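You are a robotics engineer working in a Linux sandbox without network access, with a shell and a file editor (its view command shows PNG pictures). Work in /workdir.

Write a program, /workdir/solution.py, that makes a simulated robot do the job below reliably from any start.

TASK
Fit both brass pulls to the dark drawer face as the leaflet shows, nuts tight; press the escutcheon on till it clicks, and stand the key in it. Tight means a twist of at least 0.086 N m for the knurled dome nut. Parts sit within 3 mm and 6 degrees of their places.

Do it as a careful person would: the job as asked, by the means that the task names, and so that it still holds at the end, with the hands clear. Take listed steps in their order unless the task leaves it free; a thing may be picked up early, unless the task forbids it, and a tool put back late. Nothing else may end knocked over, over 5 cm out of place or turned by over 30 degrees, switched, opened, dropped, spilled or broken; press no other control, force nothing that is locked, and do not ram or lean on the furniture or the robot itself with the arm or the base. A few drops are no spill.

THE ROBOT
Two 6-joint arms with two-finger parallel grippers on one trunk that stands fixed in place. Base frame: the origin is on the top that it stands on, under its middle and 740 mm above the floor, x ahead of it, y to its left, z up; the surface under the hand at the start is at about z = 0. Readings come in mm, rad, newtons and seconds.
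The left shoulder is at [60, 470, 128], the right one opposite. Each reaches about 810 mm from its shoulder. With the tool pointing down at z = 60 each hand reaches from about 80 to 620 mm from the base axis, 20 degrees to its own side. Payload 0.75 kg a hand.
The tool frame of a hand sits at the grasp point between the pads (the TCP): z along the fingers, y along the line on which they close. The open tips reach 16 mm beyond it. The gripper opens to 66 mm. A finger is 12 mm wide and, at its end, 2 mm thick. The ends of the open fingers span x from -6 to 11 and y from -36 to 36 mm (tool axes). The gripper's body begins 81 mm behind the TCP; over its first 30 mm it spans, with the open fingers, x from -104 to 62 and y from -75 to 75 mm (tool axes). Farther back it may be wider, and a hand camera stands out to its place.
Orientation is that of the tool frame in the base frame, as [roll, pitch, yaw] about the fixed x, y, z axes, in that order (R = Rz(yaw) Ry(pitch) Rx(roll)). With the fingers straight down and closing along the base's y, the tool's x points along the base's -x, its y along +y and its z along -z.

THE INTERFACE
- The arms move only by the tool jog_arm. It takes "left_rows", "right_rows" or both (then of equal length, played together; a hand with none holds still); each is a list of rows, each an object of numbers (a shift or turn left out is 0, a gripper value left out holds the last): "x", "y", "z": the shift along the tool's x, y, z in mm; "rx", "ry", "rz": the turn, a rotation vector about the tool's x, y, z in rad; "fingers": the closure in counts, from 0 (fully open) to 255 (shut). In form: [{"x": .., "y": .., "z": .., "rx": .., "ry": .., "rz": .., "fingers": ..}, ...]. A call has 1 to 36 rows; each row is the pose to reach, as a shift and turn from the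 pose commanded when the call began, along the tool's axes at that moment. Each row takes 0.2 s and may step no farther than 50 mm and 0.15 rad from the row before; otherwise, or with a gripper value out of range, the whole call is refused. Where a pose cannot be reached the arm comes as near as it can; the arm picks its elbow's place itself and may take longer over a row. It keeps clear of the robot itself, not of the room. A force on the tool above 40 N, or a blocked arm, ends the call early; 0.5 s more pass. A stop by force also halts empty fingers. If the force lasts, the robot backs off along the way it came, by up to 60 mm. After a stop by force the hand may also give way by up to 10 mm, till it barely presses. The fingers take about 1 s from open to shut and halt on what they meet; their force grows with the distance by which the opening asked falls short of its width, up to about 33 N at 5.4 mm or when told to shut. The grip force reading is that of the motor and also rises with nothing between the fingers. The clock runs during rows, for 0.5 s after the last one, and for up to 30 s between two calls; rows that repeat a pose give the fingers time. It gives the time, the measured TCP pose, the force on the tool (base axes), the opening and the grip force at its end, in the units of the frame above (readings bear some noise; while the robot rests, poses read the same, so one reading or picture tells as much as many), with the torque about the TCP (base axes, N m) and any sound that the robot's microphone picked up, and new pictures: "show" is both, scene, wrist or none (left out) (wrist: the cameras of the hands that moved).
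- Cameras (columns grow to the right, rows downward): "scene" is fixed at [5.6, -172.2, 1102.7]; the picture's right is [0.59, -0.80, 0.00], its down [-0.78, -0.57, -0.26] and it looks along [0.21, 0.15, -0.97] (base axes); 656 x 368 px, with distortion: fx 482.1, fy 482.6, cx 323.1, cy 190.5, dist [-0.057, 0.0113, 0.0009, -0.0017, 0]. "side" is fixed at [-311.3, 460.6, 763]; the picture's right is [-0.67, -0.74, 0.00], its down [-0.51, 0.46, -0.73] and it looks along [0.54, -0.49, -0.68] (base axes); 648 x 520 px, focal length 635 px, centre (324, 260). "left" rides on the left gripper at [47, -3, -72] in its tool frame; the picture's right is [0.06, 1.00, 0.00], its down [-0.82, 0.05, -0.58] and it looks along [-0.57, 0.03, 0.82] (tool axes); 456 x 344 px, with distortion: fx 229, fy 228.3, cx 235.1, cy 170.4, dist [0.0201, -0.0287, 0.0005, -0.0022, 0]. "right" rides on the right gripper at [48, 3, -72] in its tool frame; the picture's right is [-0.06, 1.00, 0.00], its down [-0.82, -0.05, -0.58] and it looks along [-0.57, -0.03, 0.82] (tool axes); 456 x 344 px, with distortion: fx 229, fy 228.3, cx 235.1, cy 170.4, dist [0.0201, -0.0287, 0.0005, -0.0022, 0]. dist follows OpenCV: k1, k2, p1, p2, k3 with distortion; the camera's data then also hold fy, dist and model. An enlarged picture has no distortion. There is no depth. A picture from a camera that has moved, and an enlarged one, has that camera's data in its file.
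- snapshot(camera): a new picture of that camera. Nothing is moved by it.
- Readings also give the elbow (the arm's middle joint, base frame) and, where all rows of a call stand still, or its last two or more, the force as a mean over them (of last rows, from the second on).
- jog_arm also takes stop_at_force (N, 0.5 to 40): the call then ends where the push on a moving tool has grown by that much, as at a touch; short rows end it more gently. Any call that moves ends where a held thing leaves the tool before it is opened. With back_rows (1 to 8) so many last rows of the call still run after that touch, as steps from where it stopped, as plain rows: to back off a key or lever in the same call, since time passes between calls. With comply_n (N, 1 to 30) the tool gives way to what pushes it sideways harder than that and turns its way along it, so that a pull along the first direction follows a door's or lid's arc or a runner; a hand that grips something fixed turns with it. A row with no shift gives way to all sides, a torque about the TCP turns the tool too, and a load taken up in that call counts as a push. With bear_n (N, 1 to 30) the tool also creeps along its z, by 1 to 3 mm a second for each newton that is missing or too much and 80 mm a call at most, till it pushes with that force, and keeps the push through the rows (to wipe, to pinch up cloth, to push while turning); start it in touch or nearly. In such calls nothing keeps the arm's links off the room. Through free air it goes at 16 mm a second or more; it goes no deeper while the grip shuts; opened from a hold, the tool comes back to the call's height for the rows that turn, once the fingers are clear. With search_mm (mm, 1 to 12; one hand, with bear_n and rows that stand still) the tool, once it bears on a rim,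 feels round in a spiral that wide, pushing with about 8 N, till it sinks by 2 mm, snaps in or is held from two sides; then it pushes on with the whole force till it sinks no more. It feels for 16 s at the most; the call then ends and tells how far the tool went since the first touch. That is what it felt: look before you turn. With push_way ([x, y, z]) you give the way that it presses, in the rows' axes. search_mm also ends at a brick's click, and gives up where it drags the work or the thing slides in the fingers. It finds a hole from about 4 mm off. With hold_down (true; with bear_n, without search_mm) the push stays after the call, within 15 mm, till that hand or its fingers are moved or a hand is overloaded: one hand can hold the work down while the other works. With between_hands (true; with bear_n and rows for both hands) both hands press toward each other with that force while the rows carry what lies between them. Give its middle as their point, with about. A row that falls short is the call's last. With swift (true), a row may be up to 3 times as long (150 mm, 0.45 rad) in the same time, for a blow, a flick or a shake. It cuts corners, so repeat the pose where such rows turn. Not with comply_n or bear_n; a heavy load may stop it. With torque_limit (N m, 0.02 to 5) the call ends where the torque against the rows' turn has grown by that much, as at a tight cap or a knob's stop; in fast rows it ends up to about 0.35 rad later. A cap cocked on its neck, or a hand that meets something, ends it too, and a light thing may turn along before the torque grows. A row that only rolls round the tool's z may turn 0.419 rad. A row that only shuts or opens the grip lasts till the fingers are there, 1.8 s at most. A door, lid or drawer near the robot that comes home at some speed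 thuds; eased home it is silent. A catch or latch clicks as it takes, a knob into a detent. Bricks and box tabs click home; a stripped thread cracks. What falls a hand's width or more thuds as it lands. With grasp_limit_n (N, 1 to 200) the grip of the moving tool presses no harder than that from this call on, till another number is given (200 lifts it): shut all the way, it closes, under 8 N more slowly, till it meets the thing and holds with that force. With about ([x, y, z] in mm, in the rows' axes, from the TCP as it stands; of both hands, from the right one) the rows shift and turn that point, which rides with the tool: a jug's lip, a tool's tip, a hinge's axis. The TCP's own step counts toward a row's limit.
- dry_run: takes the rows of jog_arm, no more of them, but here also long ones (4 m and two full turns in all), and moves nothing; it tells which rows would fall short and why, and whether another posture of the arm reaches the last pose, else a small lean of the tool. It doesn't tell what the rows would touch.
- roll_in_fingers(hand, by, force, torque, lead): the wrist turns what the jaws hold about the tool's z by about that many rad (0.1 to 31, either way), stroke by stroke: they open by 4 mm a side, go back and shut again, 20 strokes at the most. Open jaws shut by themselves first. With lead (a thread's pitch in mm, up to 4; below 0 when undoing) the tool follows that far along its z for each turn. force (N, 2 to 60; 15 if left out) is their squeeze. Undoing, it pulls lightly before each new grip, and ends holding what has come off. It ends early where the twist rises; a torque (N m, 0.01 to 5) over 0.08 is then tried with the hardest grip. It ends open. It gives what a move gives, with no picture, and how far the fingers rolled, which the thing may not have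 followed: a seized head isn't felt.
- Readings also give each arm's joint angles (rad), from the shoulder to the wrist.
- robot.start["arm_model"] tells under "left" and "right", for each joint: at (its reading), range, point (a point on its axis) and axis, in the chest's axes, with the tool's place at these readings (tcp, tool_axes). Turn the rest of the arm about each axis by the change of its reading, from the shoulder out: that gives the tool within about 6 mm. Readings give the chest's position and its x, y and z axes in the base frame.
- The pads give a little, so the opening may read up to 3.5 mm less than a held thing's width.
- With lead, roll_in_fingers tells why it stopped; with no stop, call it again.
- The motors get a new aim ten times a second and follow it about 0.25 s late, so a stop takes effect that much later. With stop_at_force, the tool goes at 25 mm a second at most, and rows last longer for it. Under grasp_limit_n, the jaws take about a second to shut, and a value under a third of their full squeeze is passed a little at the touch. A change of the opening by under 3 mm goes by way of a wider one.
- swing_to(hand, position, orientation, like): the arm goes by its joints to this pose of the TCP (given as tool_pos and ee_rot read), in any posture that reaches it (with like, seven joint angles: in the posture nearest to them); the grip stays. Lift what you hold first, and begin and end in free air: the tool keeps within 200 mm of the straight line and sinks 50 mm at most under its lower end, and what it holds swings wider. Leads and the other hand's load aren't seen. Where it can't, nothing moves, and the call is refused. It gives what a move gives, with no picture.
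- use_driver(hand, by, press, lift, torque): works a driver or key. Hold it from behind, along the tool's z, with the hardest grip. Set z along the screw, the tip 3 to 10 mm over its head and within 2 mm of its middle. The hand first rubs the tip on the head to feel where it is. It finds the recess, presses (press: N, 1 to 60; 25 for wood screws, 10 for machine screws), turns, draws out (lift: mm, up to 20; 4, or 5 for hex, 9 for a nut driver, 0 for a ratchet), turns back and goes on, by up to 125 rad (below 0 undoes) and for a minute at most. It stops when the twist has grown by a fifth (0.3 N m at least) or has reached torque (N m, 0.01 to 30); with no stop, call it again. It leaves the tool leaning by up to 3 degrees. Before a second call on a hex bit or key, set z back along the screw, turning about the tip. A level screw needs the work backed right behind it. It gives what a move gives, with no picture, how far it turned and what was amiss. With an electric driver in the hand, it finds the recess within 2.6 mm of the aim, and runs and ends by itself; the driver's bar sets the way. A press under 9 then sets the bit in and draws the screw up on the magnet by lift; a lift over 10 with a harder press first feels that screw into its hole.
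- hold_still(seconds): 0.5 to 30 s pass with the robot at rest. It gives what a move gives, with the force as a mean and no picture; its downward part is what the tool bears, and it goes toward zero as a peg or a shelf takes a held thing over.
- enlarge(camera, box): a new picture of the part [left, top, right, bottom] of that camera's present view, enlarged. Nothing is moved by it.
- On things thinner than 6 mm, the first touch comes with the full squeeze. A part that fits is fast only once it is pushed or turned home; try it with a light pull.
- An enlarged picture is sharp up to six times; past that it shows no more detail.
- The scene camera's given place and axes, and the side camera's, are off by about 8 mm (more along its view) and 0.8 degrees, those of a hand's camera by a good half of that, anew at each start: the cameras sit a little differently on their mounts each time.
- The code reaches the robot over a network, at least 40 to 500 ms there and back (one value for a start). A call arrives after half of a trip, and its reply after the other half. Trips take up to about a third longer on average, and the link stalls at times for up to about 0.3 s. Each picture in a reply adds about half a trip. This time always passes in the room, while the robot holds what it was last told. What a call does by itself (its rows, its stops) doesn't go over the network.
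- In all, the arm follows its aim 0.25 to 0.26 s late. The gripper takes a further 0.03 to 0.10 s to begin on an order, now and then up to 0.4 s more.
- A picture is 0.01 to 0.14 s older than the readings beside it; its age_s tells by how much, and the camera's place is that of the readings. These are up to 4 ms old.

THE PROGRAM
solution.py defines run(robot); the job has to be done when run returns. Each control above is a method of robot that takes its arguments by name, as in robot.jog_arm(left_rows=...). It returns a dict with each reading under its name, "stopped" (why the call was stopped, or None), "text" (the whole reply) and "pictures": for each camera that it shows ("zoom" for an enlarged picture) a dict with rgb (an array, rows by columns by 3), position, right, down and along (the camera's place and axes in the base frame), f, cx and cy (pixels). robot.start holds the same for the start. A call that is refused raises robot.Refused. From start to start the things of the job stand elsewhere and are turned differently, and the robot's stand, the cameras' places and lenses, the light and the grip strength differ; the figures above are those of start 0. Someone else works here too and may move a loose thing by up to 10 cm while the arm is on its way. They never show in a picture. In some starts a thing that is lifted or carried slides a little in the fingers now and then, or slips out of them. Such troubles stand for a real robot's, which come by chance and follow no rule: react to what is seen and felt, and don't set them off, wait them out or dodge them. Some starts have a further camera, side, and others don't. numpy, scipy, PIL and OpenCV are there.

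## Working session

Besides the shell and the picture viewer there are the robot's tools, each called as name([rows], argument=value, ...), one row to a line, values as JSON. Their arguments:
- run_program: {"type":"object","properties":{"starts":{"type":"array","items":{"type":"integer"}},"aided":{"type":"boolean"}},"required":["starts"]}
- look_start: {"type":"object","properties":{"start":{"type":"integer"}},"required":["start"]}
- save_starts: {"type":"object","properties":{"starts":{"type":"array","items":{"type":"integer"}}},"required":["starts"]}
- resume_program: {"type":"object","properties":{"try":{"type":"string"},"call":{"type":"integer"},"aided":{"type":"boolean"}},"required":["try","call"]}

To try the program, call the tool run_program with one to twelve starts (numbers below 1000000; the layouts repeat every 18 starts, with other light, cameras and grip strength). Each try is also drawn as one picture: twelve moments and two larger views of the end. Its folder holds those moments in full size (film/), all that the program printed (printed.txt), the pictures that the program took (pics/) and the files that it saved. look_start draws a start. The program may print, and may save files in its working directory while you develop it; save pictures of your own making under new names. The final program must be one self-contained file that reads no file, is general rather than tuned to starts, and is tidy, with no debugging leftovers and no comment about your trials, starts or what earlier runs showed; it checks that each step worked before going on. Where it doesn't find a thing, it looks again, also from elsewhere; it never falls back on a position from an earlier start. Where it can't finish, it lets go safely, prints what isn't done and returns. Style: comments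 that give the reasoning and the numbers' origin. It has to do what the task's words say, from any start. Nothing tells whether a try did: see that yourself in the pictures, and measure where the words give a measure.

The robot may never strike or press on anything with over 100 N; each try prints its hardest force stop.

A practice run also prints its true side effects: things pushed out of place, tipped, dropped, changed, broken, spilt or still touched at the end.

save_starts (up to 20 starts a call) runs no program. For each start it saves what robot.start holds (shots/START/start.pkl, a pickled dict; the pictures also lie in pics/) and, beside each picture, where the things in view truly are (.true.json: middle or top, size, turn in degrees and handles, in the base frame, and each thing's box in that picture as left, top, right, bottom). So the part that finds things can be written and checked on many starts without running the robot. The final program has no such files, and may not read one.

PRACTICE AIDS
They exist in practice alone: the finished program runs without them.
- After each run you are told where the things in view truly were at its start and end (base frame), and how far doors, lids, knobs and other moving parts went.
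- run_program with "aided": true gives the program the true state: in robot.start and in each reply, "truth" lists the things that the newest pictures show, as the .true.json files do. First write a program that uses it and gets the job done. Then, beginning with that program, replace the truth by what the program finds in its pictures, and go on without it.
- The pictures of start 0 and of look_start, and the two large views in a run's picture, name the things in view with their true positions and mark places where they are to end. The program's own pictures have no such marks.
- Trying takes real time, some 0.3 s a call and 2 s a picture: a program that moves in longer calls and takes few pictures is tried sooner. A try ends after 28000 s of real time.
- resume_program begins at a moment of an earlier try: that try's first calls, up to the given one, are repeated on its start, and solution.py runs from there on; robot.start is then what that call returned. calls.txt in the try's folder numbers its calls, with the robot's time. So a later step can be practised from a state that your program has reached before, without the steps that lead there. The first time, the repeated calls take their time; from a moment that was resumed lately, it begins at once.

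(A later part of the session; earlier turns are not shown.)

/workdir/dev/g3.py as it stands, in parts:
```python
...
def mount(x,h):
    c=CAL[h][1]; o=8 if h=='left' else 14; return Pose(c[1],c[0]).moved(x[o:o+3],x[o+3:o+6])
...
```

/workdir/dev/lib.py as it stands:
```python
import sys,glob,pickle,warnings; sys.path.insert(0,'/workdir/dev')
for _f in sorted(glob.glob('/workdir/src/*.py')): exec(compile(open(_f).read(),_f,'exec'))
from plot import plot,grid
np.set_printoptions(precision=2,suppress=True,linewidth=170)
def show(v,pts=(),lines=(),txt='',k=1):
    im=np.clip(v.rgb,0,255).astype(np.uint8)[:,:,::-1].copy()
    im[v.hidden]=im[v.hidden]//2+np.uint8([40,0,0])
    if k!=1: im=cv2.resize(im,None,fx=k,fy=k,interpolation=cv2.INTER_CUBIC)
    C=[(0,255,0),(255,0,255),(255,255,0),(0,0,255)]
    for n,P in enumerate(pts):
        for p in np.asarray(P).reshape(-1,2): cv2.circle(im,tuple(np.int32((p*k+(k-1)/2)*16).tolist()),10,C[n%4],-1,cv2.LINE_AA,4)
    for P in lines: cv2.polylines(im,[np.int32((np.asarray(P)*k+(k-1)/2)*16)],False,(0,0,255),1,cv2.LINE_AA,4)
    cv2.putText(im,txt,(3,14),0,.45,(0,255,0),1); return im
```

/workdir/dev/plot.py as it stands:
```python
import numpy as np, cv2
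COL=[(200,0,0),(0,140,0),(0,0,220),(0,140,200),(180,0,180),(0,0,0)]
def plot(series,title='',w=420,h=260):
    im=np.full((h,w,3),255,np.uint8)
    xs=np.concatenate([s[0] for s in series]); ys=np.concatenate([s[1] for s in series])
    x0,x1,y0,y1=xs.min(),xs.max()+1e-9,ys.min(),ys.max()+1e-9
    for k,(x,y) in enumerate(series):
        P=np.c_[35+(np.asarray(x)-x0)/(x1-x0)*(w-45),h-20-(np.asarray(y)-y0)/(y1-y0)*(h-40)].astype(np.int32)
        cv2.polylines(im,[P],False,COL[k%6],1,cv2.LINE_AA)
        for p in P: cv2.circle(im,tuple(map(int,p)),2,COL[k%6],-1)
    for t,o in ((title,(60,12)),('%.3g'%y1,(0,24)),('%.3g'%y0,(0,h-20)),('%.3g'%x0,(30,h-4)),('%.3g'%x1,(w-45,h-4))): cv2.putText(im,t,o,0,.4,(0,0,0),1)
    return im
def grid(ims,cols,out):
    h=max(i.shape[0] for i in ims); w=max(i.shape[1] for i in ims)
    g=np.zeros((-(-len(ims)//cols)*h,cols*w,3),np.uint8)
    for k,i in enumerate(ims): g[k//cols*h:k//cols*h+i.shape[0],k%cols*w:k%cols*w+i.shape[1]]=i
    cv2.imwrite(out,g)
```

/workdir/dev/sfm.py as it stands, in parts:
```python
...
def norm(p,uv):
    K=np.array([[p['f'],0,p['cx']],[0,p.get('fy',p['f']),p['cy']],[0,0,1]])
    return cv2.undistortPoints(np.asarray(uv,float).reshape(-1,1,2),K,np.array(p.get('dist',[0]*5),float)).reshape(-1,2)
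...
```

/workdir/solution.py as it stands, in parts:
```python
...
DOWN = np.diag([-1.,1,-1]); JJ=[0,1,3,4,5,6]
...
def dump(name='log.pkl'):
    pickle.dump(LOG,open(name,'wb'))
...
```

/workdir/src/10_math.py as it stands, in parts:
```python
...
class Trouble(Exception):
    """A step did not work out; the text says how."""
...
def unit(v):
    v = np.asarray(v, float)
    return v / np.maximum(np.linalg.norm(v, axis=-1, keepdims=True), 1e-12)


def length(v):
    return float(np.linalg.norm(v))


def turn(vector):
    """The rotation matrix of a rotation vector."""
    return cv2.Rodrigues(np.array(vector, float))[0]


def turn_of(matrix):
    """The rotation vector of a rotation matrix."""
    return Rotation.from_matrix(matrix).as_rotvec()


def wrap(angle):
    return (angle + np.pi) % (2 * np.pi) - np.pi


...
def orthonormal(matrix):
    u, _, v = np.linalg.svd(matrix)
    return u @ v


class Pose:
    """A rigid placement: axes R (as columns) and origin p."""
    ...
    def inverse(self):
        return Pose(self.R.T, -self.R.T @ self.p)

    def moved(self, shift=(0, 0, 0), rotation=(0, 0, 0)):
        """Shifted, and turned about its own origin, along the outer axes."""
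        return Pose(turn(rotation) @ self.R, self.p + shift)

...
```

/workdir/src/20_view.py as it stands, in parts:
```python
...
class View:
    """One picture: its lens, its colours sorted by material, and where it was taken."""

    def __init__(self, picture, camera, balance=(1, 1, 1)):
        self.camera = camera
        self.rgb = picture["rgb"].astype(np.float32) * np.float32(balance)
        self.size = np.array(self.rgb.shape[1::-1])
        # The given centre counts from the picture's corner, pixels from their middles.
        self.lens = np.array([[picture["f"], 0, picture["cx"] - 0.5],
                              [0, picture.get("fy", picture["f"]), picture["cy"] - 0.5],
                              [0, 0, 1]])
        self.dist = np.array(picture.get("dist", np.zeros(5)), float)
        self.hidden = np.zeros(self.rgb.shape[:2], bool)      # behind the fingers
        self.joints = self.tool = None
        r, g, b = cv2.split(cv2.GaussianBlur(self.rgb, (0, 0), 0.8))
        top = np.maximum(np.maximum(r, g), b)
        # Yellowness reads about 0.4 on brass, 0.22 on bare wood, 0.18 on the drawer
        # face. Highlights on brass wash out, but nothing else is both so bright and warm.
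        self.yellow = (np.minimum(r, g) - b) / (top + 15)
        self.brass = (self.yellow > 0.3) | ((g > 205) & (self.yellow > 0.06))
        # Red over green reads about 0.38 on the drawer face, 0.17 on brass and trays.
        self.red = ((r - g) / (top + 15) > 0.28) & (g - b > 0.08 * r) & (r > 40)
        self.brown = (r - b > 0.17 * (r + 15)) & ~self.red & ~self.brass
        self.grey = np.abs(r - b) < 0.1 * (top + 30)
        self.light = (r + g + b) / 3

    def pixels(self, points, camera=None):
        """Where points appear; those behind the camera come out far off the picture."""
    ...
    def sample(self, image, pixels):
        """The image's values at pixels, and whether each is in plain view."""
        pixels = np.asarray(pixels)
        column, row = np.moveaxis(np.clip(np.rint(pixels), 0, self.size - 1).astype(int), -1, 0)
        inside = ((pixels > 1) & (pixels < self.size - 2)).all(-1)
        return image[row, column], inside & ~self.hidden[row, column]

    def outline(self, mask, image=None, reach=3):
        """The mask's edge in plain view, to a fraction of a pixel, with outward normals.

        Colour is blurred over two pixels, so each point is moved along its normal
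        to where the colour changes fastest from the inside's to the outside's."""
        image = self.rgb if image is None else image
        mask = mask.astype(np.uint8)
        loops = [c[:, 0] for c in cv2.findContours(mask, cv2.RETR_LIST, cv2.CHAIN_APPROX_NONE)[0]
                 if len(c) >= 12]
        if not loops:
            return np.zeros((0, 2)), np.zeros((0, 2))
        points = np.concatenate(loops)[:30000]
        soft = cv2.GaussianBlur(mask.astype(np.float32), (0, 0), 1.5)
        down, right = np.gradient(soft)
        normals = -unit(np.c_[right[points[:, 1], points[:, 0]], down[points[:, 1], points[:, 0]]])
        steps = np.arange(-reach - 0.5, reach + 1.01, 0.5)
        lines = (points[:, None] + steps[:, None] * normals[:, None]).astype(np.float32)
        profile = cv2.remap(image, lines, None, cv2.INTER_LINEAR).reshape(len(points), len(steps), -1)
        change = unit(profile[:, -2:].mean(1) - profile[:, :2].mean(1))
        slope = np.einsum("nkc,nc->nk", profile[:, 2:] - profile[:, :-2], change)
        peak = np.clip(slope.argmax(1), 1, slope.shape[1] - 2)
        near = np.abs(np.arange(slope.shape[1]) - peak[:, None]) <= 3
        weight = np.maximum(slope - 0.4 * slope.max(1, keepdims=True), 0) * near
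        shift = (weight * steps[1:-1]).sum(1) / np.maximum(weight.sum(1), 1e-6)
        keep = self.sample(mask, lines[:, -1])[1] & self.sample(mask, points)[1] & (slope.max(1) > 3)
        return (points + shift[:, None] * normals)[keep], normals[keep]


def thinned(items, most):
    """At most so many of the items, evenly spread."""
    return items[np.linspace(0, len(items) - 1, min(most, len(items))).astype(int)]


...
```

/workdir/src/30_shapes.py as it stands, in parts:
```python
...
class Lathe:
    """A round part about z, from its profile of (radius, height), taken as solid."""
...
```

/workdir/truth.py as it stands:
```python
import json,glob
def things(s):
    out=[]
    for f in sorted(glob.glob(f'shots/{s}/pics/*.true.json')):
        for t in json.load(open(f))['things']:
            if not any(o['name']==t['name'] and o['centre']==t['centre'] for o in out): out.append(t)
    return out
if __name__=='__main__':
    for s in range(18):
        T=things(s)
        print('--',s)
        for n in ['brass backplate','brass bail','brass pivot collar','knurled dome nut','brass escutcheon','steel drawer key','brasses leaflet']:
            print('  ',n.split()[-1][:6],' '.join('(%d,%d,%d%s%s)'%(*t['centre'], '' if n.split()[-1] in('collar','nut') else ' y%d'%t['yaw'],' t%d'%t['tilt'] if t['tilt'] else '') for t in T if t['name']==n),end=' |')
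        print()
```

View /workdir/v/a.png

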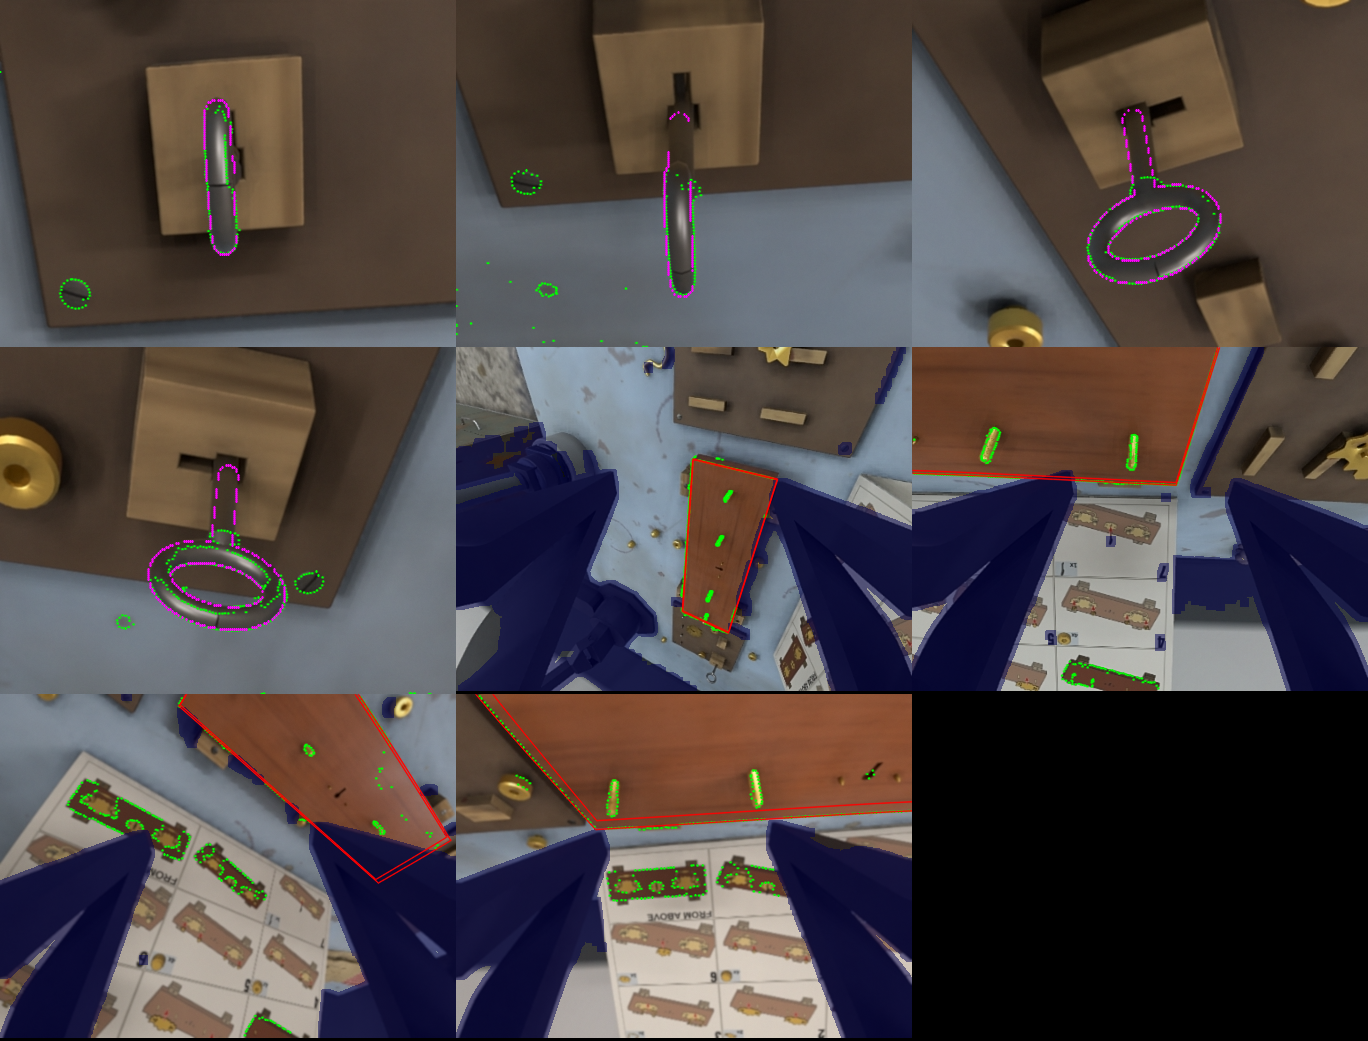

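```bash
cd /workdir && python - <<'EOF'
from truth import *
import collections, numpy as np
C=collections.defaultdict(list)
for s in range(18):
    for t in things(s): C[t['name']].append((s,t))
for n,v in C.items():
    P=np.array([t['centre'] for s,t in v]); print(n,len(v),v[0][1]['size'],P.min(0),P.max(0))
for s in range(18):
    T=things(s); L=[t for t in T if 'leaflet' in t['name']][0]; k=[t for t in T if 'key' in t['name']]
    print(s,'leaf',L['centre'][:2],L['yaw'],'key',k and k[0]['centre'][:2],'|',' '.join('%s(%d,%d,%d)'%(t['name'].split()[-1][:2],*t['centre']) for t in T if t['name'].split()[-1] in('collar','nut','escutcheon','bail','backplate')))
EOF
```

```text
brass backplate 36 [100.0, 50.0, 6.0] [222. 230.  19.] [381. 485.  22.]
brass bail 36 [72.0, 45.0, 8.0] [107.  32.   3.] [437. 389.  22.]
brass pivot collar 72 [18.0, 18.0, 12.0] [  31. -476.    6.] [497. 133.  15.]
steel drawer key 18 [5.0, 26.0, 59.0] [ 313. -456.   41.] [ 363. -256.   41.]
knurled dome nut 72 [15.0, 15.0, 14.0] [  37. -527.    7.] [541. 160.  16.]
brass escutcheon 18 [46.0, 37.0, 2.0] [ 243. -384.   10.] [ 364. -161.   20.]
brasses leaflet 18 [420.0, 193.0, 265.0] [ 473. -115.  133.] [583. 151. 133.]
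work gloves 4 [270.0, 161.0, 26.0] [548. 349.  13.] [598. 499.  13.]
magnifying glass 3 [190.0, 83.0, 18.0] [ 580. -510.    9.] [ 630. -360.    9.]
0 leaf [553.0, -115.0] -87.0 key [363.0, -456.0] | ba(264,273,22) ba(182,193,3) ba(344,230,22) ba(193,348,3) co(232,-111,6) co(338,-319,15) co(433,-373,6) co(321,-469,15) nu(379,-87,7) nu(181,-108,7) nu(119,-166,7) nu(197,-527,7) es(289,-384,10)
1 leaf [569.0, 110.0] -93.0 key [363.0, -256.0] | ba(277,423,22) ba(369,302,11) ba(371,423,22) ba(183,288,3) co(408,133,6) co(138,42,6) co(72,-275,6) co(434,-300,6) nu(207,132,7) nu(336,-221,16) nu(242,160,7) nu(277,-242,16) es(356,-161,20)
2 leaf [473.0, 32.0] -86.0 key [313.0, -306.0] | ba(233,416,22) ba(125,94,3) ba(307,435,22) ba(347,310,12) co(419,-211,6) co(335,-129,6) co(75,-294,6) co(130,-46,6) nu(126,-175,7) nu(248,-196,16) nu(335,-389,7) nu(193,45,7) es(311,-214,20)
3 leaf [556.0, -53.0] -91.0 key [363.0, -356.0] | ba(285,384,21) ba(172,221,3) ba(357,385,22) ba(437,331,9) co(293,-256,15) co(176,-355,6) co(209,-219,8) co(204,-381,8) nu(491,-426,7) nu(396,-41,7) nu(117,-53,7) nu(195,-170,7) es(364,-283,19)
4 leaf [535.0, 40.0] -97.0 key [363.0, -356.0] | ba(272,385,22) ba(353,222,18) ba(347,365,22) ba(176,335,3) co(141,-58,6) co(178,-342,6) co(91,-92,6) co(184,-260,6) nu(384,77,7) nu(475,-216,7) nu(294,-351,16) nu(110,-271,7) es(311,-265,10)
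5 leaf [496.0, -2.0] -96.0 key [313.0, -356.0] | ba(222,371,22) ba(147,175,3) ba(326,370,19) ba(330,234,17) co(213,-253,15) co(195,-476,6) co(236,-357,15) co(341,-97,6) nu(334,-53,7) nu(192,-20,7) nu(348,-190,7) nu(147,-196,7) es(311,-252,20)
6 leaf [504.0, 27.0] -91.0 key [363.0, -306.0] | ba(275,436,22) ba(361,308,22) ba(357,435,22) ba(188,298,3) co(163,-267,6) co(479,-243,6) co(208,-98,6) co(435,-323,6) nu(258,-216,16) nu(122,-146,7) nu(195,-210,7) nu(208,-171,7) es(309,-231,10)
7 leaf [563.0, -97.0] -83.0 key [363.0, -456.0] | ba(272,285,22) ba(168,32,3) ba(369,271,21) ba(190,286,7) co(391,-99,6) co(213,-170,6) co(294,-368,15) co(315,-428,15) nu(37,-330,7) nu(195,-277,7) nu(541,-407,7) nu(475,-457,7) es(362,-350,20)
8 leaf [535.0, -9.0] -86.0 key [363.0, -356.0] | ba(273,373,22) ba(161,65,3) ba(381,368,19) ba(178,193,3) co(290,-372,15) co(308,-189,6) co(193,-414,6) co(497,-290,6) nu(240,-70,7) nu(375,-68,7) nu(174,-335,7) nu(163,-198,7) es(291,-301,10)
9 leaf [494.0, 44.0] -85.0 key [313.0, -306.0] | ba(222,435,22) ba(200,268,15) ba(303,421,22) ba(107,293,3) co(184,129,6) co(378,-330,6) co(31,-273,6) co(239,-426,6) nu(134,-174,7) nu(60,-122,7) nu(347,-12,7) nu(176,-158,16) es(243,-249,10)
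10 leaf [579.0, 60.0] -91.0 key [363.0, -356.0] | ba(269,370,22) ba(179,64,3) ba(354,371,22) ba(182,300,3) co(401,-268,15) co(232,-3,6) co(431,-185,6) co(72,-205,6) nu(124,-292,7) nu(132,-19,7) nu(381,-32,7) nu(354,-463,7) es(296,-280,10)
11 leaf [581.0, 56.0] -84.0 key [363.0, -306.0] | ba(275,420,22) ba(193,65,3) ba(366,417,22) ba(343,247,9) co(235,-3,6) co(407,-441,6) co(96,-16,6) co(322,-416,6) nu(414,-10,7) nu(476,-322,7) nu(120,-355,7) nu(193,-101,7) es(283,-220,10)
12 leaf [557.0, 113.0] -84.0 key [363.0, -256.0] | ba(287,468,21) ba(210,180,3) ba(367,467,22) ba(227,344,15) co(213,7,6) co(98,-208,6) co(162,-350,6) co(497,-252,6) nu(409,63,7) nu(277,-98,7) nu(75,-58,7) nu(399,21,7) es(358,-208,10)
13 leaf [583.0, -89.0] -85.0 key [363.0, -356.0] | ba(286,371,21) ba(370,244,12) ba(379,371,19) ba(198,389,3) co(427,-16,6) co(432,-64,6) co(212,-221,8) co(137,-180,6) nu(189,-280,7) nu(274,-380,16) nu(101,-334,7) nu(228,-37,7) es(304,-319,10)
14 leaf [562.0, 27.0] -93.0 key [363.0, -356.0] | ba(272,385,22) ba(369,232,12) ba(357,385,22) ba(186,353,6) co(459,-231,6) co(383,-15,6) co(386,-61,6) co(246,-425,6) nu(184,-289,7) nu(171,-107,7) nu(460,-420,7) nu(313,-322,16) es(302,-267,10)
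15 leaf [549.0, 42.0] -100.0 key [363.0, -306.0] | ba(272,435,22) ba(166,53,3) ba(349,412,22) ba(183,306,3) co(241,-24,6) co(457,-231,6) co(431,-277,6) co(150,-130,6) nu(391,126,7) nu(322,-399,7) nu(296,-140,7) nu(228,-92,7) es(279,-231,14)
16 leaf [532.0, 151.0] -89.0 key [313.0, -256.0] | ba(222,485,22) ba(353,346,16) ba(321,482,21) ba(137,310,3) co(313,-377,6) co(148,58,6) co(271,-331,6) co(112,-205,6) nu(93,64,7) nu(167,16,7) nu(143,-158,7) nu(389,-27,7) es(247,-168,10)
17 leaf [510.0, -20.0] -92.0 key [313.0, -406.0] | ba(222,335,22) ba(317,170,17) ba(321,324,21) ba(138,53,3) co(257,-332,15) co(206,-309,15) co(389,-316,6) co(361,-156,6) nu(365,-230,7) nu(210,-356,16) nu(138,-90,7) nu(132,-193,7) es(312,-318,20)
```

```bash
cd /workdir && python dev/g3.py | head -1 | cut -c1-300; cat dev/sfm.py | head -70; python - <<'EOF'
import pickle
d=pickle.load(open('/workdir/runs/004_start10/cal.pkl','rb')); print(type(d), d if not isinstance(d,dict) else {k:str(v)[:300] for k,v in d.items()})
EOF
cat dev/joint.py
```

```text
[ 8.217 -1.787  0.033  1.505  0.355  0.187  0.47   0.096] [ 0.271 -0.295 -0.049 -0.001  0.    -0.012] [-0.193 -0.078  0.039 -0.001  0.    -0.006] 0.13426204148689677
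import numpy as np, cv2, pickle, sys
from scipy.spatial.transform import Rotation as Rot
from scipy.optimize import least_squares
from scipy.sparse import lil_matrix
def rv(v): return Rot.from_rotvec(v).as_matrix()
def lg(R): return Rot.from_matrix(R).as_rotvec()
def camR(p):
    M=np.c_[p['right'],p['down'],p['along']]; U,_,V=np.linalg.svd(M); return U@V
def norm(p,uv):
    K=np.array([[p['f'],0,p['cx']],[0,p.get('fy',p['f']),p['cy']],[0,0,1]])
    return cv2.undistortPoints(np.asarray(uv,float).reshape(-1,1,2),K,np.array(p.get('dist',[0]*5),float)).reshape(-1,2)
run=sys.argv[1]
LOG=pickle.load(open(run+'/log.pkl','rb'))
P=[p for p in LOG if p['tag']=='cal']
mask={}
for h in ('left','right'):
    st=np.array([p['rgb'].max(2) for p in P if p['hand']==h])
    m=(np.percentile(st,80,axis=0)<90).astype(np.uint8)
    mask[h]=255*(1-cv2.dilate(m,np.ones((11,11),np.uint8)))
sift=cv2.SIFT_create(3000,contrastThreshold=0.012)
F=[]
for p in P:
    g=cv2.cvtColor(p['rgb'],cv2.COLOR_RGB2GRAY)
    k,d=sift.detectAndCompute(g,mask[p['hand']])
    uv=np.array([q.pt for q in k])-0.25+0.5
    d=np.sqrt(d/d.sum(1,keepdims=True))
    n=norm(p,uv); ray=np.c_[n,np.ones(len(n))]@camR(p).T
    F.append((uv,n,d.astype(np.float32),ray/np.linalg.norm(ray,axis=1)[:,None]))
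print('feat',np.mean([len(f[0]) for f in F]))
bf=cv2.BFMatcher()
par={}
def find(a):
    while par.setdefault(a,a)!=a: a=par[a]
    return a
for i in range(len(P)):
    for j in range(i+1,len(P)):
        if np.linalg.norm(P[i]['position']-P[j]['position'])>330: continue
        m=[a for a,b in bf.knnMatch(F[i][2],F[j][2],k=2) if a.distance<0.75*b.distance]
        if len(m)<12: continue
        a=np.array([x.queryIdx for x in m]); b=np.array([x.trainIdx for x in m])
        B=P[j]['position']-P[i]['position']
        ok=np.ones(len(a),bool)
        # loose prior from readings
        for t in range(len(a)):
            ri,rj=F[i][3][a[t]],F[j][3][b[t]]
            d0=np.clip((20-P[i]['position'][2])/min(ri[2],-1e-3),100,500)
            best=9
            for d in d0*np.linspace(.5,1.3,17):
                v=ri*d-B; best=min(best,np.linalg.norm(v/np.linalg.norm(v)-rj))
            ok[t]=best<0.12
        a,b=a[ok],b[ok]
        if len(a)<12: continue
        E,inl=cv2.findEssentialMat(F[i][1][a],F[j][1][b],np.eye(3),cv2.RANSAC,0.999,0.8/229)
        if inl is None or inl.sum()<12: continue
        for x,y in zip(a[inl.ravel()>0],b[inl.ravel()>0]): par[find((i,x))]=find((j,y))
tr={}
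for a in list(par): tr.setdefault(find(a),[]).append(a)
tr=[t for t in tr.values() if len(t)>=3 and len({i for i,_ in t})==len(t)]
print('tracks',len(tr))
C=np.array([p['position'] for p in P]); R=np.array([camR(p) for p in P])
X=[];obs=[]
for t in tr:
    A=np.zeros((3,3));b=np.zeros(3)
    for i,k in t:
        r=F[i][3][k]; M=np.eye(3)-np.outer(r,r); A+=M;b+=M@C[i]
    if np.linalg.eigvalsh(A)[0]/len(t)<0.004: continue
    x=np.linalg.solve(A,b)
    if not(-80<x[2]<330) or x[0]>900: continue
    if any((R[i].T@(x-C[i]))[2]<60 for i,k in t): continue
    for i,k in t: obs.append((i,len(X),*F[i][1][k]))
<class 'dict'> {'x': '[-0.02053505  0.0006481  -0.00535954  0.04170979  0.02218908  0.01214909\n  0.04732958 -0.05462692 -0.0828829   0.00308769  0.0075515   0.00957449\n -0.01220107 -0.00927888  0.01078022  0.04681802 -0.01590866 -0.01085177\n  0.00415139  0.01089433  0.06006101  0.00104153 -0.00755469 -0.01602586\n -0.0903', 'M': "{'left': {'at': [0.95661, 0.5791, 0.0, 0.71262, 0.00087, 1.87326, 0.94894], 'range': [[-3.05433, 3.05433], [-1.81514, 1.22173], [0.0, 0.0], [0.03491, 3.10669], [-3.05433, 3.05433], [-1.8326, 2.19911], [-3.05433, 3.05433]], 'point': [[60.0, 470.0, -48.0], [60.0, 470.0, 0.0], [60.0, 470.0, 0.0], [183.", 'mount': "{'left': (array([ 47.8675805 ,  -2.95520245, -70.97130948]), array([[ 6.11774229e-02, -8.16651960e-01, -5.73878820e-01],\n       [ 9.98126821e-01,  4.98158196e-02,  3.55138388e-02],\n       [-4.14202252e-04, -5.74976487e-01,  8.18169828e-01]])), 'right': (array([ 47.59625336,   2.93648594, -72.3463547"}
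import sys; sys.path.insert(0,'dev')
from kin import *
run=sys.argv[1]
LOG=pickle.load(open(run+'/log.pkl','rb')); S=pickle.load(open(run+'/sfm.pkl','rb'))
P=[p for p in LOG if p['tag']=='cal']; M=LOG[-1]['model']
mount={}
for h in M:
    Z=[p for p in P if p['hand']==h]
    mount[h]=(np.mean([p['R'].T@(p['position']-p['p']) for p in Z],0),Rot.from_matrix([p['R'].T@camR(p) for p in Z]).mean().as_matrix())
    print(h,mount[h][0],np.std([p['R'].T@(p['position']-p['p']) for p in Z],0))
for p in P:
    h=p['hand']; Rt=camR(p)@mount[h][1].T; p['qq']=ik(M[h],p['position']-Rt@mount[h][0],Rt,p['q'][J]); p['T']=grav(M[h],p['qq'])
def cam(p,x):
    fl=np.array([0,x[31],x[32],x[33],x[34],0])*.1*(p['T']-[0,5,4,0,0,0])
    h=p['hand']; x=x[:12] if h=='left' else x[12:24]
    a,B,_,_=fk(M[h],p['qq']+x[:6]+fl); return a+B@(mount[h][0]+x[6:9]*100),B@rv(x[9:12])@mount[h][1]
def res(x):
    out=[]
    for i,p in enumerate(P):
        if S['cnt'][i]<40: continue
        c,Rc=cam(p,x); G=rv(x[27:30])
        out.append(np.r_[G@(S['C'][i]-[300,0,0])*(1+x[30])+[300,0,0]+x[24:27]*100-c,lg(G@S['R'][i]@Rc.T)*250])
    return np.array(out)
s=least_squares(lambda x:np.r_[res(x).ravel(),x/.1],np.zeros(35),loss='soft_l1'); x=s.x
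print(np.sqrt((res(x)**2).mean(0)))
for o in (0,12): print(np.degrees(x[o:o+6]),x[o+6:o+9]*100,np.degrees(x[o+9:o+12]))
print(x[31:]*100,x[24:27]*100,np.degrees(x[27:30]),x[30])
X=((S['X']-[300,0,0])*(1+x[30]))@rv(x[27:30]).T+[300,0,0]+x[24:27]*100
G=X[S['good']]; 
Q=G[np.abs(G[:,2])<4]; print('table plane',np.linalg.lstsq(np.c_[Q[:,:2]-[300,0],np.ones(len(Q))],Q[:,2],rcond=None)[0]*[1000,1000,1])
pickle.dump(dict(x=x,M=M,mount=mount),open(run+'/cal.pkl','wb'))
```

```bash
cd /workdir && python - <<'EOF'
import re
s=open('src/20_view.py').read()
s=s.replace('''    def __init__(self, picture, camera, balance=(1, 1, 1)):
        self.camera = camera
        self.rgb = picture["rgb"].astype(np.float32) * np.float32(balance)
''','''    def __init__(self, picture, camera, joints=None):
        self.camera, self.joints = camera, joints
        self.rgb = picture["rgb"].astype(np.float32)
''').replace('''        self.joints = self.tool = None
''','')
a=s.index('    def outline('); b=s.index('def thinned')
s=s[:a]+'''    def sharpen(self, points, normals, reach=3, image=None):
        """Slides points along their normals to where the colour changes fastest.

        Gives the new points, to a fraction of a pixel, and which of them are in
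        plain view and on a real edge."""
        if len(points) == 0:
            return points, np.zeros(0, bool)
        image = self.rgb if image is None else image
        steps = np.arange(-reach - 0.5, reach + 1.01, 0.5)
        lines = (points[:, None] + steps[:, None] * normals[:, None]).astype(np.float32)
        profile = cv2.remap(image, lines, None, cv2.INTER_LINEAR).reshape(len(points), len(steps), -1)
        change = unit(profile[:, -2:].mean(1) - profile[:, :2].mean(1))
        slope = np.einsum("nkc,nc->nk", profile[:, 2:] - profile[:, :-2], change)
        peak = np.clip(slope.argmax(1), 1, slope.shape[1] - 2)
        near = np.abs(np.arange(slope.shape[1]) - peak[:, None]) <= 3
        weight = np.maximum(slope - 0.4 * slope.max(1, keepdims=True), 0) * near
        shift = (weight * steps[1:-1]).sum(1) / np.maximum(weight.sum(1), 1e-6)
        plain = self.sample(self.hidden, lines[:, [0, -1]])[1].all(1)
        return points + shift[:, None] * normals, plain & (slope.max(1) > 3)

    def outline(self, mask, reach=3, image=None):
        """The picture's edges along a mask's rim; colour alone is blurred over two pixels."""
        mask = mask.astype(np.uint8)
        loops = [c[:, 0] for c in cv2.findContours(mask, cv2.RETR_LIST, cv2.CHAIN_APPROX_NONE)[0]
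                 if len(c) >= 12]
        if not loops:
            return np.zeros((0, 2))
        points = thinned(np.concatenate(loops), 3000)
        down, right = np.gradient(cv2.GaussianBlur(mask.astype(np.float32), (0, 0), 1.5))
        normals = -unit(np.c_[right[points[:, 1], points[:, 0]], down[points[:, 1], points[:, 0]]])
        points, good = self.sharpen(points, normals, reach, image)
        return points[good]


def opened(mask, size):
    return cv2.morphologyEx(mask.astype(np.uint8), cv2.MORPH_OPEN, np.ones((size, size))) > 0


def closed(mask, size):
    return cv2.morphologyEx(mask.astype(np.uint8), cv2.MORPH_CLOSE, np.ones((size, size))) > 0


def grown(mask, pixels):
    disc = cv2.getStructuringElement(cv2.MORPH_ELLIPSE, (2 * int(pixels) + 1,) * 2)
    return cv2.dilate(mask.astype(np.uint8), disc) > 0


def patches(mask, least):
    """The mask's connected patches of at least so many pixels, as (column, row) lists."""
    count, labels, stats, _ = cv2.connectedComponentsWithStats(mask.astype(np.uint8))
    return [np.argwhere(labels == n)[:, ::-1] for n in range(1, count)
            if stats[n, cv2.CC_STAT_AREA] >= least]


'''+s[b:]
open('src/20_view.py','w').write(s)
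EOF
cat > src/50_arm.py <<'EOF'


# ---------------------------------------------------------------- the arm

# Link lengths from the robot's arm model; the upper arm is cranked by CRANK rad.
UPPER_ARM, FOREARM, HAND, CRANK = 305.9, 300.0, 199.8, 0.1959
# The model's joint ranges less 0.05 rad for offsets and lag, with the elbow up
# and the wrist bent downward. Joints are counted alike on both arms.
LOWEST = np.array([-3.0, -1.76, 0.3, -3.0, 0.15, -3.0])
HIGHEST = np.array([3.0, 1.17, 3.05, 3.0, 2.15, 3.0])
TIPS = 16.0             # the fingertips' z in the tool frame
WIDEST = 66.0


def forward(q):
    """The tool's pose as seen from the shoulder."""
    plane = turn(UP * q[0])
    upper, fore = q[1] + CRANK, q[1] + q[2]
    wrist = plane @ (UPPER_ARM * np.sin(upper) + FOREARM * np.sin(fore), 0,
                     UPPER_ARM * np.cos(upper) + FOREARM * np.cos(fore))
    axes = plane @ turn(Y_AXIS * fore) @ turn(UP * q[3]) @ turn(Y_AXIS * q[4]) @ turn(UP * q[5])
    return Pose(axes, wrist + HAND * axes[:, 2])


def backward(pose):
    """The joints for such a pose; the elbow comes out straight if it is too far."""
    wrist = pose.p - HAND * pose.R[:, 2]
    bend = np.arccos(np.clip((wrist @ wrist - UPPER_ARM ** 2 - FOREARM ** 2)
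                             / (2 * UPPER_ARM * FOREARM), -1, 1))
    upper = (np.arctan2(length(wrist[:2]), wrist[2])
             - np.arctan2(FOREARM * np.sin(bend), UPPER_ARM + FOREARM * np.cos(bend)))
    waist = np.arctan2(wrist[1], wrist[0])
    rest = (turn(UP * waist) @ turn(Y_AXIS * (upper + bend))).T @ pose.R
    return np.array([waist, upper - CRANK, bend + CRANK, np.arctan2(rest[1, 2], rest[0, 2]),
                     np.arccos(np.clip(rest[2, 2], -1, 1)), np.arctan2(rest[2, 1], -rest[2, 0])])


def lag(q, way):
    """By how much the soft joints rest beyond their command, when last moved that way.

    Weight makes shoulder and elbow sag, and friction holds every joint back; the
    figures are in rad, from stepping each joint to and fro at 480 mm of reach."""
    load = length(forward(q).p[:2]) / 480
    return (np.array([0, 0.014 * load, 0.011, 0, 0, 0])
            - way * np.array([0.004, 0.013 * load, 0.007, 0.002, 0.002, 0.004]))


def finger_rim(gap, side, height=30.0):
    """A finger's outline as the hand's camera sees it, in the tool frame.

    It runs down the inner far edge, along the 10 mm tip and up the outer near
    edge; the slopes were fitted to enlarged pictures of the fingers."""
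    y = gap / 2
    return np.array([(-1.8 - 0.355 * height, y + 0.096 * height, TIPS - height),
                     (-1.8, y, TIPS), (8.2, y, TIPS), (8.2, y + 1.5, TIPS),
                     (8.2 + 0.187 * height, y + 1.5 + 0.47 * height, TIPS - height)]) * (1, side, 1)


class Arm:
    """One arm: where it truly is, and how to get it to a pose in spite of its soft joints."""

    def __init__(self, robot, name):
        self.robot, self.name = robot, name
        start = robot.start
        self.shoulder = np.add(start["chest position"], start["arm_model"][name]["point"][1])
        self.side = np.sign(self.shoulder[1])
        self.offsets = np.zeros(6)          # true joint angles less those read
        self.rise = 0.0                     # true height of the shoulder less that given
        self.learned = np.zeros((2, 6))     # further lag, moving backward and forward
        self.read(start)
        self.aim = self.q - lag(self.q, 0)  # the joints' command
        picture = start["pictures"][name]
        axes = orthonormal(np.c_[picture["right"], picture["down"], picture["along"]])
        self.mount = self.tool.inverse() @ Pose(axes, picture["position"])
        self.whole = View(picture, self.mount)      # the lens, in the tool frame

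    # -- where it is

    def read(self, reply):
        """The pose reads finer than the joints do, so the joints are taken from it."""
        self.reply = reply
        axes = Rotation.from_euler("xyz", reply[self.name + "_ee_rot"]).as_matrix()
        self.q = backward(Pose(axes, reply[self.name + "_tool_pos"] - self.shoulder))
        self.gap = reply[self.name + "_finger_gap"]

    def tool_at(self, q):
        return forward(q + self.offsets).moved(self.shoulder + UP * self.rise)

    @property
    def tool(self):
        return self.tool_at(self.q)

    def solve(self, pose):
        q = backward(pose.moved(-self.shoulder - UP * self.rise)) - self.offsets
        q[5] = wrap(q[5])
        return q

    def reaches(self, pose):
        q = self.solve(pose)
        return bool(np.all((q > LOWEST) & (q < HIGHEST)))

    # -- what it sees

    def look(self, point=None, size=0.0):
        """A picture from the hand; given a point, enlarged to about size mm round it."""
        if point is None:
            picture = self.robot.snapshot(camera=self.name)["pictures"][self.name]
        else:
            local = self.tool.inverse()(point)
            half = self.whole.lens[0, 0] * size / length(local - self.mount.p) / 2
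            half = np.clip(half / self.whole.size[0] * self.whole.size[0] / self.whole.size[1],
                           1 / 12, 1 / 2) * self.whole.size
            centre = np.clip(self.whole.pixels(local, self.mount), half, self.whole.size - half)
            box = np.r_[centre - half, centre + half].tolist()
            picture = self.robot.enlarge(camera=self.name, box=box)["pictures"]["zoom"]
        view = View(picture, self.tool @ self.mount, self.q)
        self.hide_fingers(view, self.gap)
        return view

    def hide_fingers(self, view, gap):
        """Marks the pixels behind the fingers and their carriages."""
        mask = np.zeros(view.hidden.shape, np.uint8)
        for side in (-1, 1):
            rim = np.r_[finger_rim(gap, side, 75)[:-1], finger_rim(gap, side, 46)[-1:]]
            rim = np.r_[rim, rim[[-1, 0]] + (0, 90 * side, 0)]
            rim = np.concatenate([np.linspace(a, b, 8) for a, b in zip(rim, np.roll(rim, -1, 0))])
            cv2.fillPoly(mask, [np.int32(np.rint(view.pixels(rim, self.mount)))], 1)
        view.hidden = grown(mask, 1 + view.lens[0, 0] / 229)

    # -- how it moves

    def send(self, aims, **options):
        """Plays joint commands as rows, which count from the pose commanded before."""
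        fingers = options.pop("fingers", None)
        while len(aims):
            back, rows = forward(self.aim).inverse(), []
            for aim in aims[:36]:
                step = back @ forward(aim)
                row = dict(zip(("x", "y", "z", "rx", "ry", "rz"), np.r_[step.p, turn_of(step.R)].tolist()))
                rows.append(row if fingers is None else dict(row, fingers=fingers))
                if length(turn_of(step.R)) > 2.9:       # a row cannot tell more than half a turn
                    break
            self.read(self.robot.jog_arm(**{self.name + "_rows": rows}, **options))
            self.aim, aims = aims[len(rows) - 1], aims[len(rows):]
            if self.reply["stopped"]:
                self.aim = self.q - lag(self.q, 0)
                raise Trouble(f"the {self.name} arm stopped: {self.reply['stopped']}")

    def aim_for(self, q, way):
        """The command that brings the joints to q, each moving its way (-1, 0 or 1)."""
        return q - lag(q, way) - ((1 - way) * self.learned[0] + (1 + way) * self.learned[1]) / 2

    def follow(self, path, rest=1, free=True, pace=1.0, **options):
        """Moves through joint angles; a joint that need not move is left unloaded."""
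        aims, before = [self.aim], self.q
        for q in path:
            way = np.sign(q - before) * (np.abs(q - before) > 0.0004)
            aim = self.aim_for(q, way)
            step = forward(aims[-1]).inverse() @ forward(aim)
            # A row may go 50 mm and 0.15 rad.
            parts = int(max(length(step.p) / 48, length(turn_of(step.R)) / 0.145) / pace) + 1
            aims.extend(np.linspace(aims[-1], aim, parts + 1)[1:])
            before = q
        self.send(aims[1:] + aims[-1:] * rest, **options)
        if free:
            self.learned += 0.5 * np.clip(self.q - before, -0.008, 0.008) * (way == [[-1], [1]])

    def line(self, start, pose, step=36.0):
        """Joint angles along a straight line from joints start to the pose, eased at both ends."""
        end, origin = self.solve(pose), self.tool_at(start).p
        turns = np.abs(end - start)
        count = max(length(pose.p - origin) / step, (turns[0] + turns[3:].max()) / 0.13
                    if turns[3:].max() > 0.3 else 0)
        speeds = np.minimum(np.arange(1, int(count) + 2 + (count > 1)), 2.0)
        speeds = np.minimum(speeds, speeds[::-1])
        path = []
        for part in np.cumsum(speeds) / speeds.sum():
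            # Turning as the joints would keeps the wrist's roll within its range.
            even = start + (end - start) * part
            q = self.solve(Pose(self.tool_at(even).R, origin + (pose.p - origin) * part))
            path.append(np.clip(even + wrap(q - even), LOWEST, HIGHEST))
        return path

    def move(self, *poses, step=36.0, **options):
        path = [self.q]
        for pose in poses:
            path += self.line(path[-1], pose, step)
        self.follow(path[1:], **options)

    def anchor(self):
        """Makes the command known exactly, by giving one afresh. Only in free air."""
        self.aim = self.aim_for(self.q, np.zeros(6))
        pose = forward(self.aim).moved(self.shoulder)
        self.read(self.robot.swing_to(
            hand=self.name, position=pose.p.tolist(),
            orientation=Rotation.from_matrix(pose.R).as_euler("xyz").tolist()))
EOF
cat > src/40_parts.py <<'EOF'


# ---------------------------------------------------------------- the work
# Sizes in mm, measured in enlarged pictures. The drawer face and the flat parts share
# their axes when fitted: x along the row of studs, y away from the robot, z up.

FACE_HEIGHT = 38.0
FACE_HALF = np.array([174.0, 52.0])
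STUD_HEIGHT = 20.0
STUD = Lathe([(0, 0), (2.5, 0), (2.5, 19.2), (1.7, STUD_HEIGHT), (0, STUD_HEIGHT)])
STUDS = np.array([(x, 0.0, 0.0) for x in (-142, -66, 66, 142)])
EOF
cat > dev/harness.py <<'EOF'


# ======== development only ========
import pickle, time, traceback, sys, base64, zlib
np.set_printoptions(precision=2, suppress=True, linewidth=170)
class Rec:
    """Records every reply; pictures go in as PNG."""
    def __init__(s, robot):
        s._r = robot; s.start = robot.start; s.Refused = robot.Refused; s._f = open('rec.pkl', 'wb'); s.n = 0; s.t = 0
        s._put('start', {}, robot.start)
    def _put(s, name, kw, r):
        r = dict(r)
        if r.get('pictures'):
            r['pictures'] = {k: dict(p, rgb=cv2.imencode('.png', p['rgb'], [cv2.IMWRITE_PNG_COMPRESSION, 1])[1]) for k, p in r['pictures'].items()}
        s.t = r.get('time_s', s.t)
        pickle.dump((name, kw, r), s._f); s._f.flush()
    def __getattr__(s, name):
        def call(**kw):
            r = getattr(s._r, name)(**kw); s.n += 1; s._put(name, kw, r); return r
        return call
REC = [None]; _LOG = []; _DATA = []
def log(*a):
    if not _LOG: _LOG.append(open('log.txt', 'w'))
    print('[%d %.0f]' % (REC[0].n, REC[0].t), *a, file=_LOG[0], flush=True)
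def keep(tag, **kw):
    if not _DATA: _DATA.append(open('data.pkl', 'wb'))
    pickle.dump(dict(kw, tag=tag, n=REC[0].n), _DATA[0]); _DATA[0].flush()
_follow = Arm.follow
def _follow_logged(s, path, **kw):
    q0 = s.q; learned = s.learned.copy()
    try: _follow(s, path, **kw)
    finally: keep('follow', arm=s.name, q0=q0, path=np.array(path), aim=s.aim, q=s.q, learned=learned, kw=kw, F=s.reply[s.name + '_contact_force'], T=s.reply[s.name + '_torque'])
Arm.follow = _follow_logged
EOF
cat > dev/build.py <<'EOF'
# build.py [extra dev files...] -> solution.py ; with no args builds the final program
import sys,glob
s=''.join(open(f).read() for f in sorted(glob.glob('/workdir/src/*.py')))
if len(sys.argv)>1:
    for f in ['dev/harness.py']+sys.argv[1:]: s+='\n'+open('/workdir/'+f).read()
open('/workdir/solution.py','w').write(s); compile(s,'solution.py','exec'); print(len(s.splitlines()),'lines')
EOF
cat >> dev/lib.py <<'EOF'
def stream(f):
    out=[]
    with open(f,'rb') as h:
        while True:
            try: out.append(pickle.load(h))
            except EOFError: return out
def unpack(r):
    r=dict(r)
    if r.get('pictures'): r['pictures']={k:dict(p,rgb=cv2.imdecode(p['rgb'],1)) for k,p in r['pictures'].items()}
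    return r
class Fake:
    def __init__(s,start): s.start=start
def shot(n): return pickle.load(open('/workdir/shots/%d/start.pkl'%n,'rb'))
EOF
cat > dev/t1.py <<'EOF'
exec(open('dev/lib.py').read())
for n in (0,5,11):
  st=shot(n)
  for h in('left','right'):
    a=Arm(Fake(st),h); sg=np.array([-a.side,1,1,-a.side,1,-a.side]); print(((a.q*sg-np.array(st['arm_model'][h]['at'])[[0,1,3,4,5,6]])*1000),a.mount.p,turn_of(a.mount.R))
# survey coverage
def poses(a,L):
    for hd,r,z,t in L:
        P=turn(UP*-a.side*np.radians(hd)); yield Pose(P@turn(Y_AXIS*np.radians(t))@DOWN,a.shoulder*[1,1,0]+P@[r,0,z])
X,Y=np.mgrid[-60:680:4.,-640:640:4.]; G=np.stack([X,Y,0*X+8],-1); cov=np.zeros(X.shape)
L=[(-5,250,240,12),(45,290,240,12),(95,250,240,12),(70,450,210,10),(42,470,210,10),(12,460,210,10)]
for h in('left','right'):
    a=Arm(Fake(st),h)
    for p in poses(a,L):
        v=View(st['pictures'][h],p@a.mount); a.hide_fingers(v,66); ok=v.sample(v.hidden,v.pixels(G))[1]&(np.linalg.norm(G-v.camera.p,axis=-1)<480); cov+=ok; print(a.reaches(p),p.p,a.solve(p))
im=cv2.applyColorMap(np.uint8(np.minimum(cov,5)*51),cv2.COLORMAP_JET)[::-1,::-1]; im=cv2.resize(im,None,fx=3,fy=3,interpolation=0)
for x in range(0,700,100):
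    for y in range(-600,700,100): cv2.circle(im,(int((640-y)*.75),int((680-x)*.75)),2 if x or y else 6,(255,255,255),-1)
grid([im,show(v)],2,'v/a.png')
EOF
python dev/t1.py
```

```text
[ 0.06  0.5  -1.24 -0.42  1.43  0.52] [ 46.87  -3.46 -71.13] [-0.49 -0.46  1.46]
[-0.22  1.09 -1.4  -0.38  0.67 -0.42] [ 47.8    2.63 -72.59] [-0.47 -0.5   1.58]
[-0.32 -0.84  1.06  0.47 -0.93 -0.63] [ 48.27  -3.36 -70.99] [-0.49 -0.46  1.46]
[ 0.44  0.57 -1.72 -0.16  1.24  1.35] [ 47.76   2.68 -72.24] [-0.47 -0.5   1.57]
[ 0.67 -1.33  1.78  0.05 -1.7   1.55] [ 46.75  -2.6  -71.29] [-0.49 -0.46  1.46]
[ 0.8  -1.73  3.11 -1.29 -1.42  0.38] [ 47.28   2.82 -72.39] [-0.47 -0.5   1.57]
True [309.35 491.89 240.  ] [ 0.09 -0.22  1.79  0.    1.79  0.  ]
True [265.36 265.04 240.  ] [-0.79 -0.09  1.65 -0.    1.79  0.  ]
True [ 38.51 221.05 240.  ] [-1.66 -0.22  1.79  0.    1.79  0.  ]
True [214.21  47.24 210.  ] [-1.22  0.46  0.99 -0.    1.87  0.  ]
True [409.58 155.61 210.  ] [-0.73  0.56  0.82 -0.    1.93  0.  ]
True [510.25 374.46 210.  ] [-0.21  0.51  0.91  0.    1.9   0.  ]
True [ 309.35 -491.69  240.  ] [-0.09 -0.22  1.79 -0.    1.79  0.  ]
True [ 265.36 -264.84  240.  ] [ 0.79 -0.09  1.65  0.    1.79  0.  ]
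True [  38.51 -220.85  240.  ] [ 1.66 -0.22  1.79 -0.    1.79  0.  ]
True [214.21 -47.04 210.  ] [1.22 0.46 0.99 0.   1.87 0.  ]
True [ 409.58 -155.41  210.  ] [0.73 0.56 0.82 0.   1.93 0.  ]
True [ 510.25 -374.26  210.  ] [ 0.21  0.51  0.91 -0.    1.9   0.  ]
```

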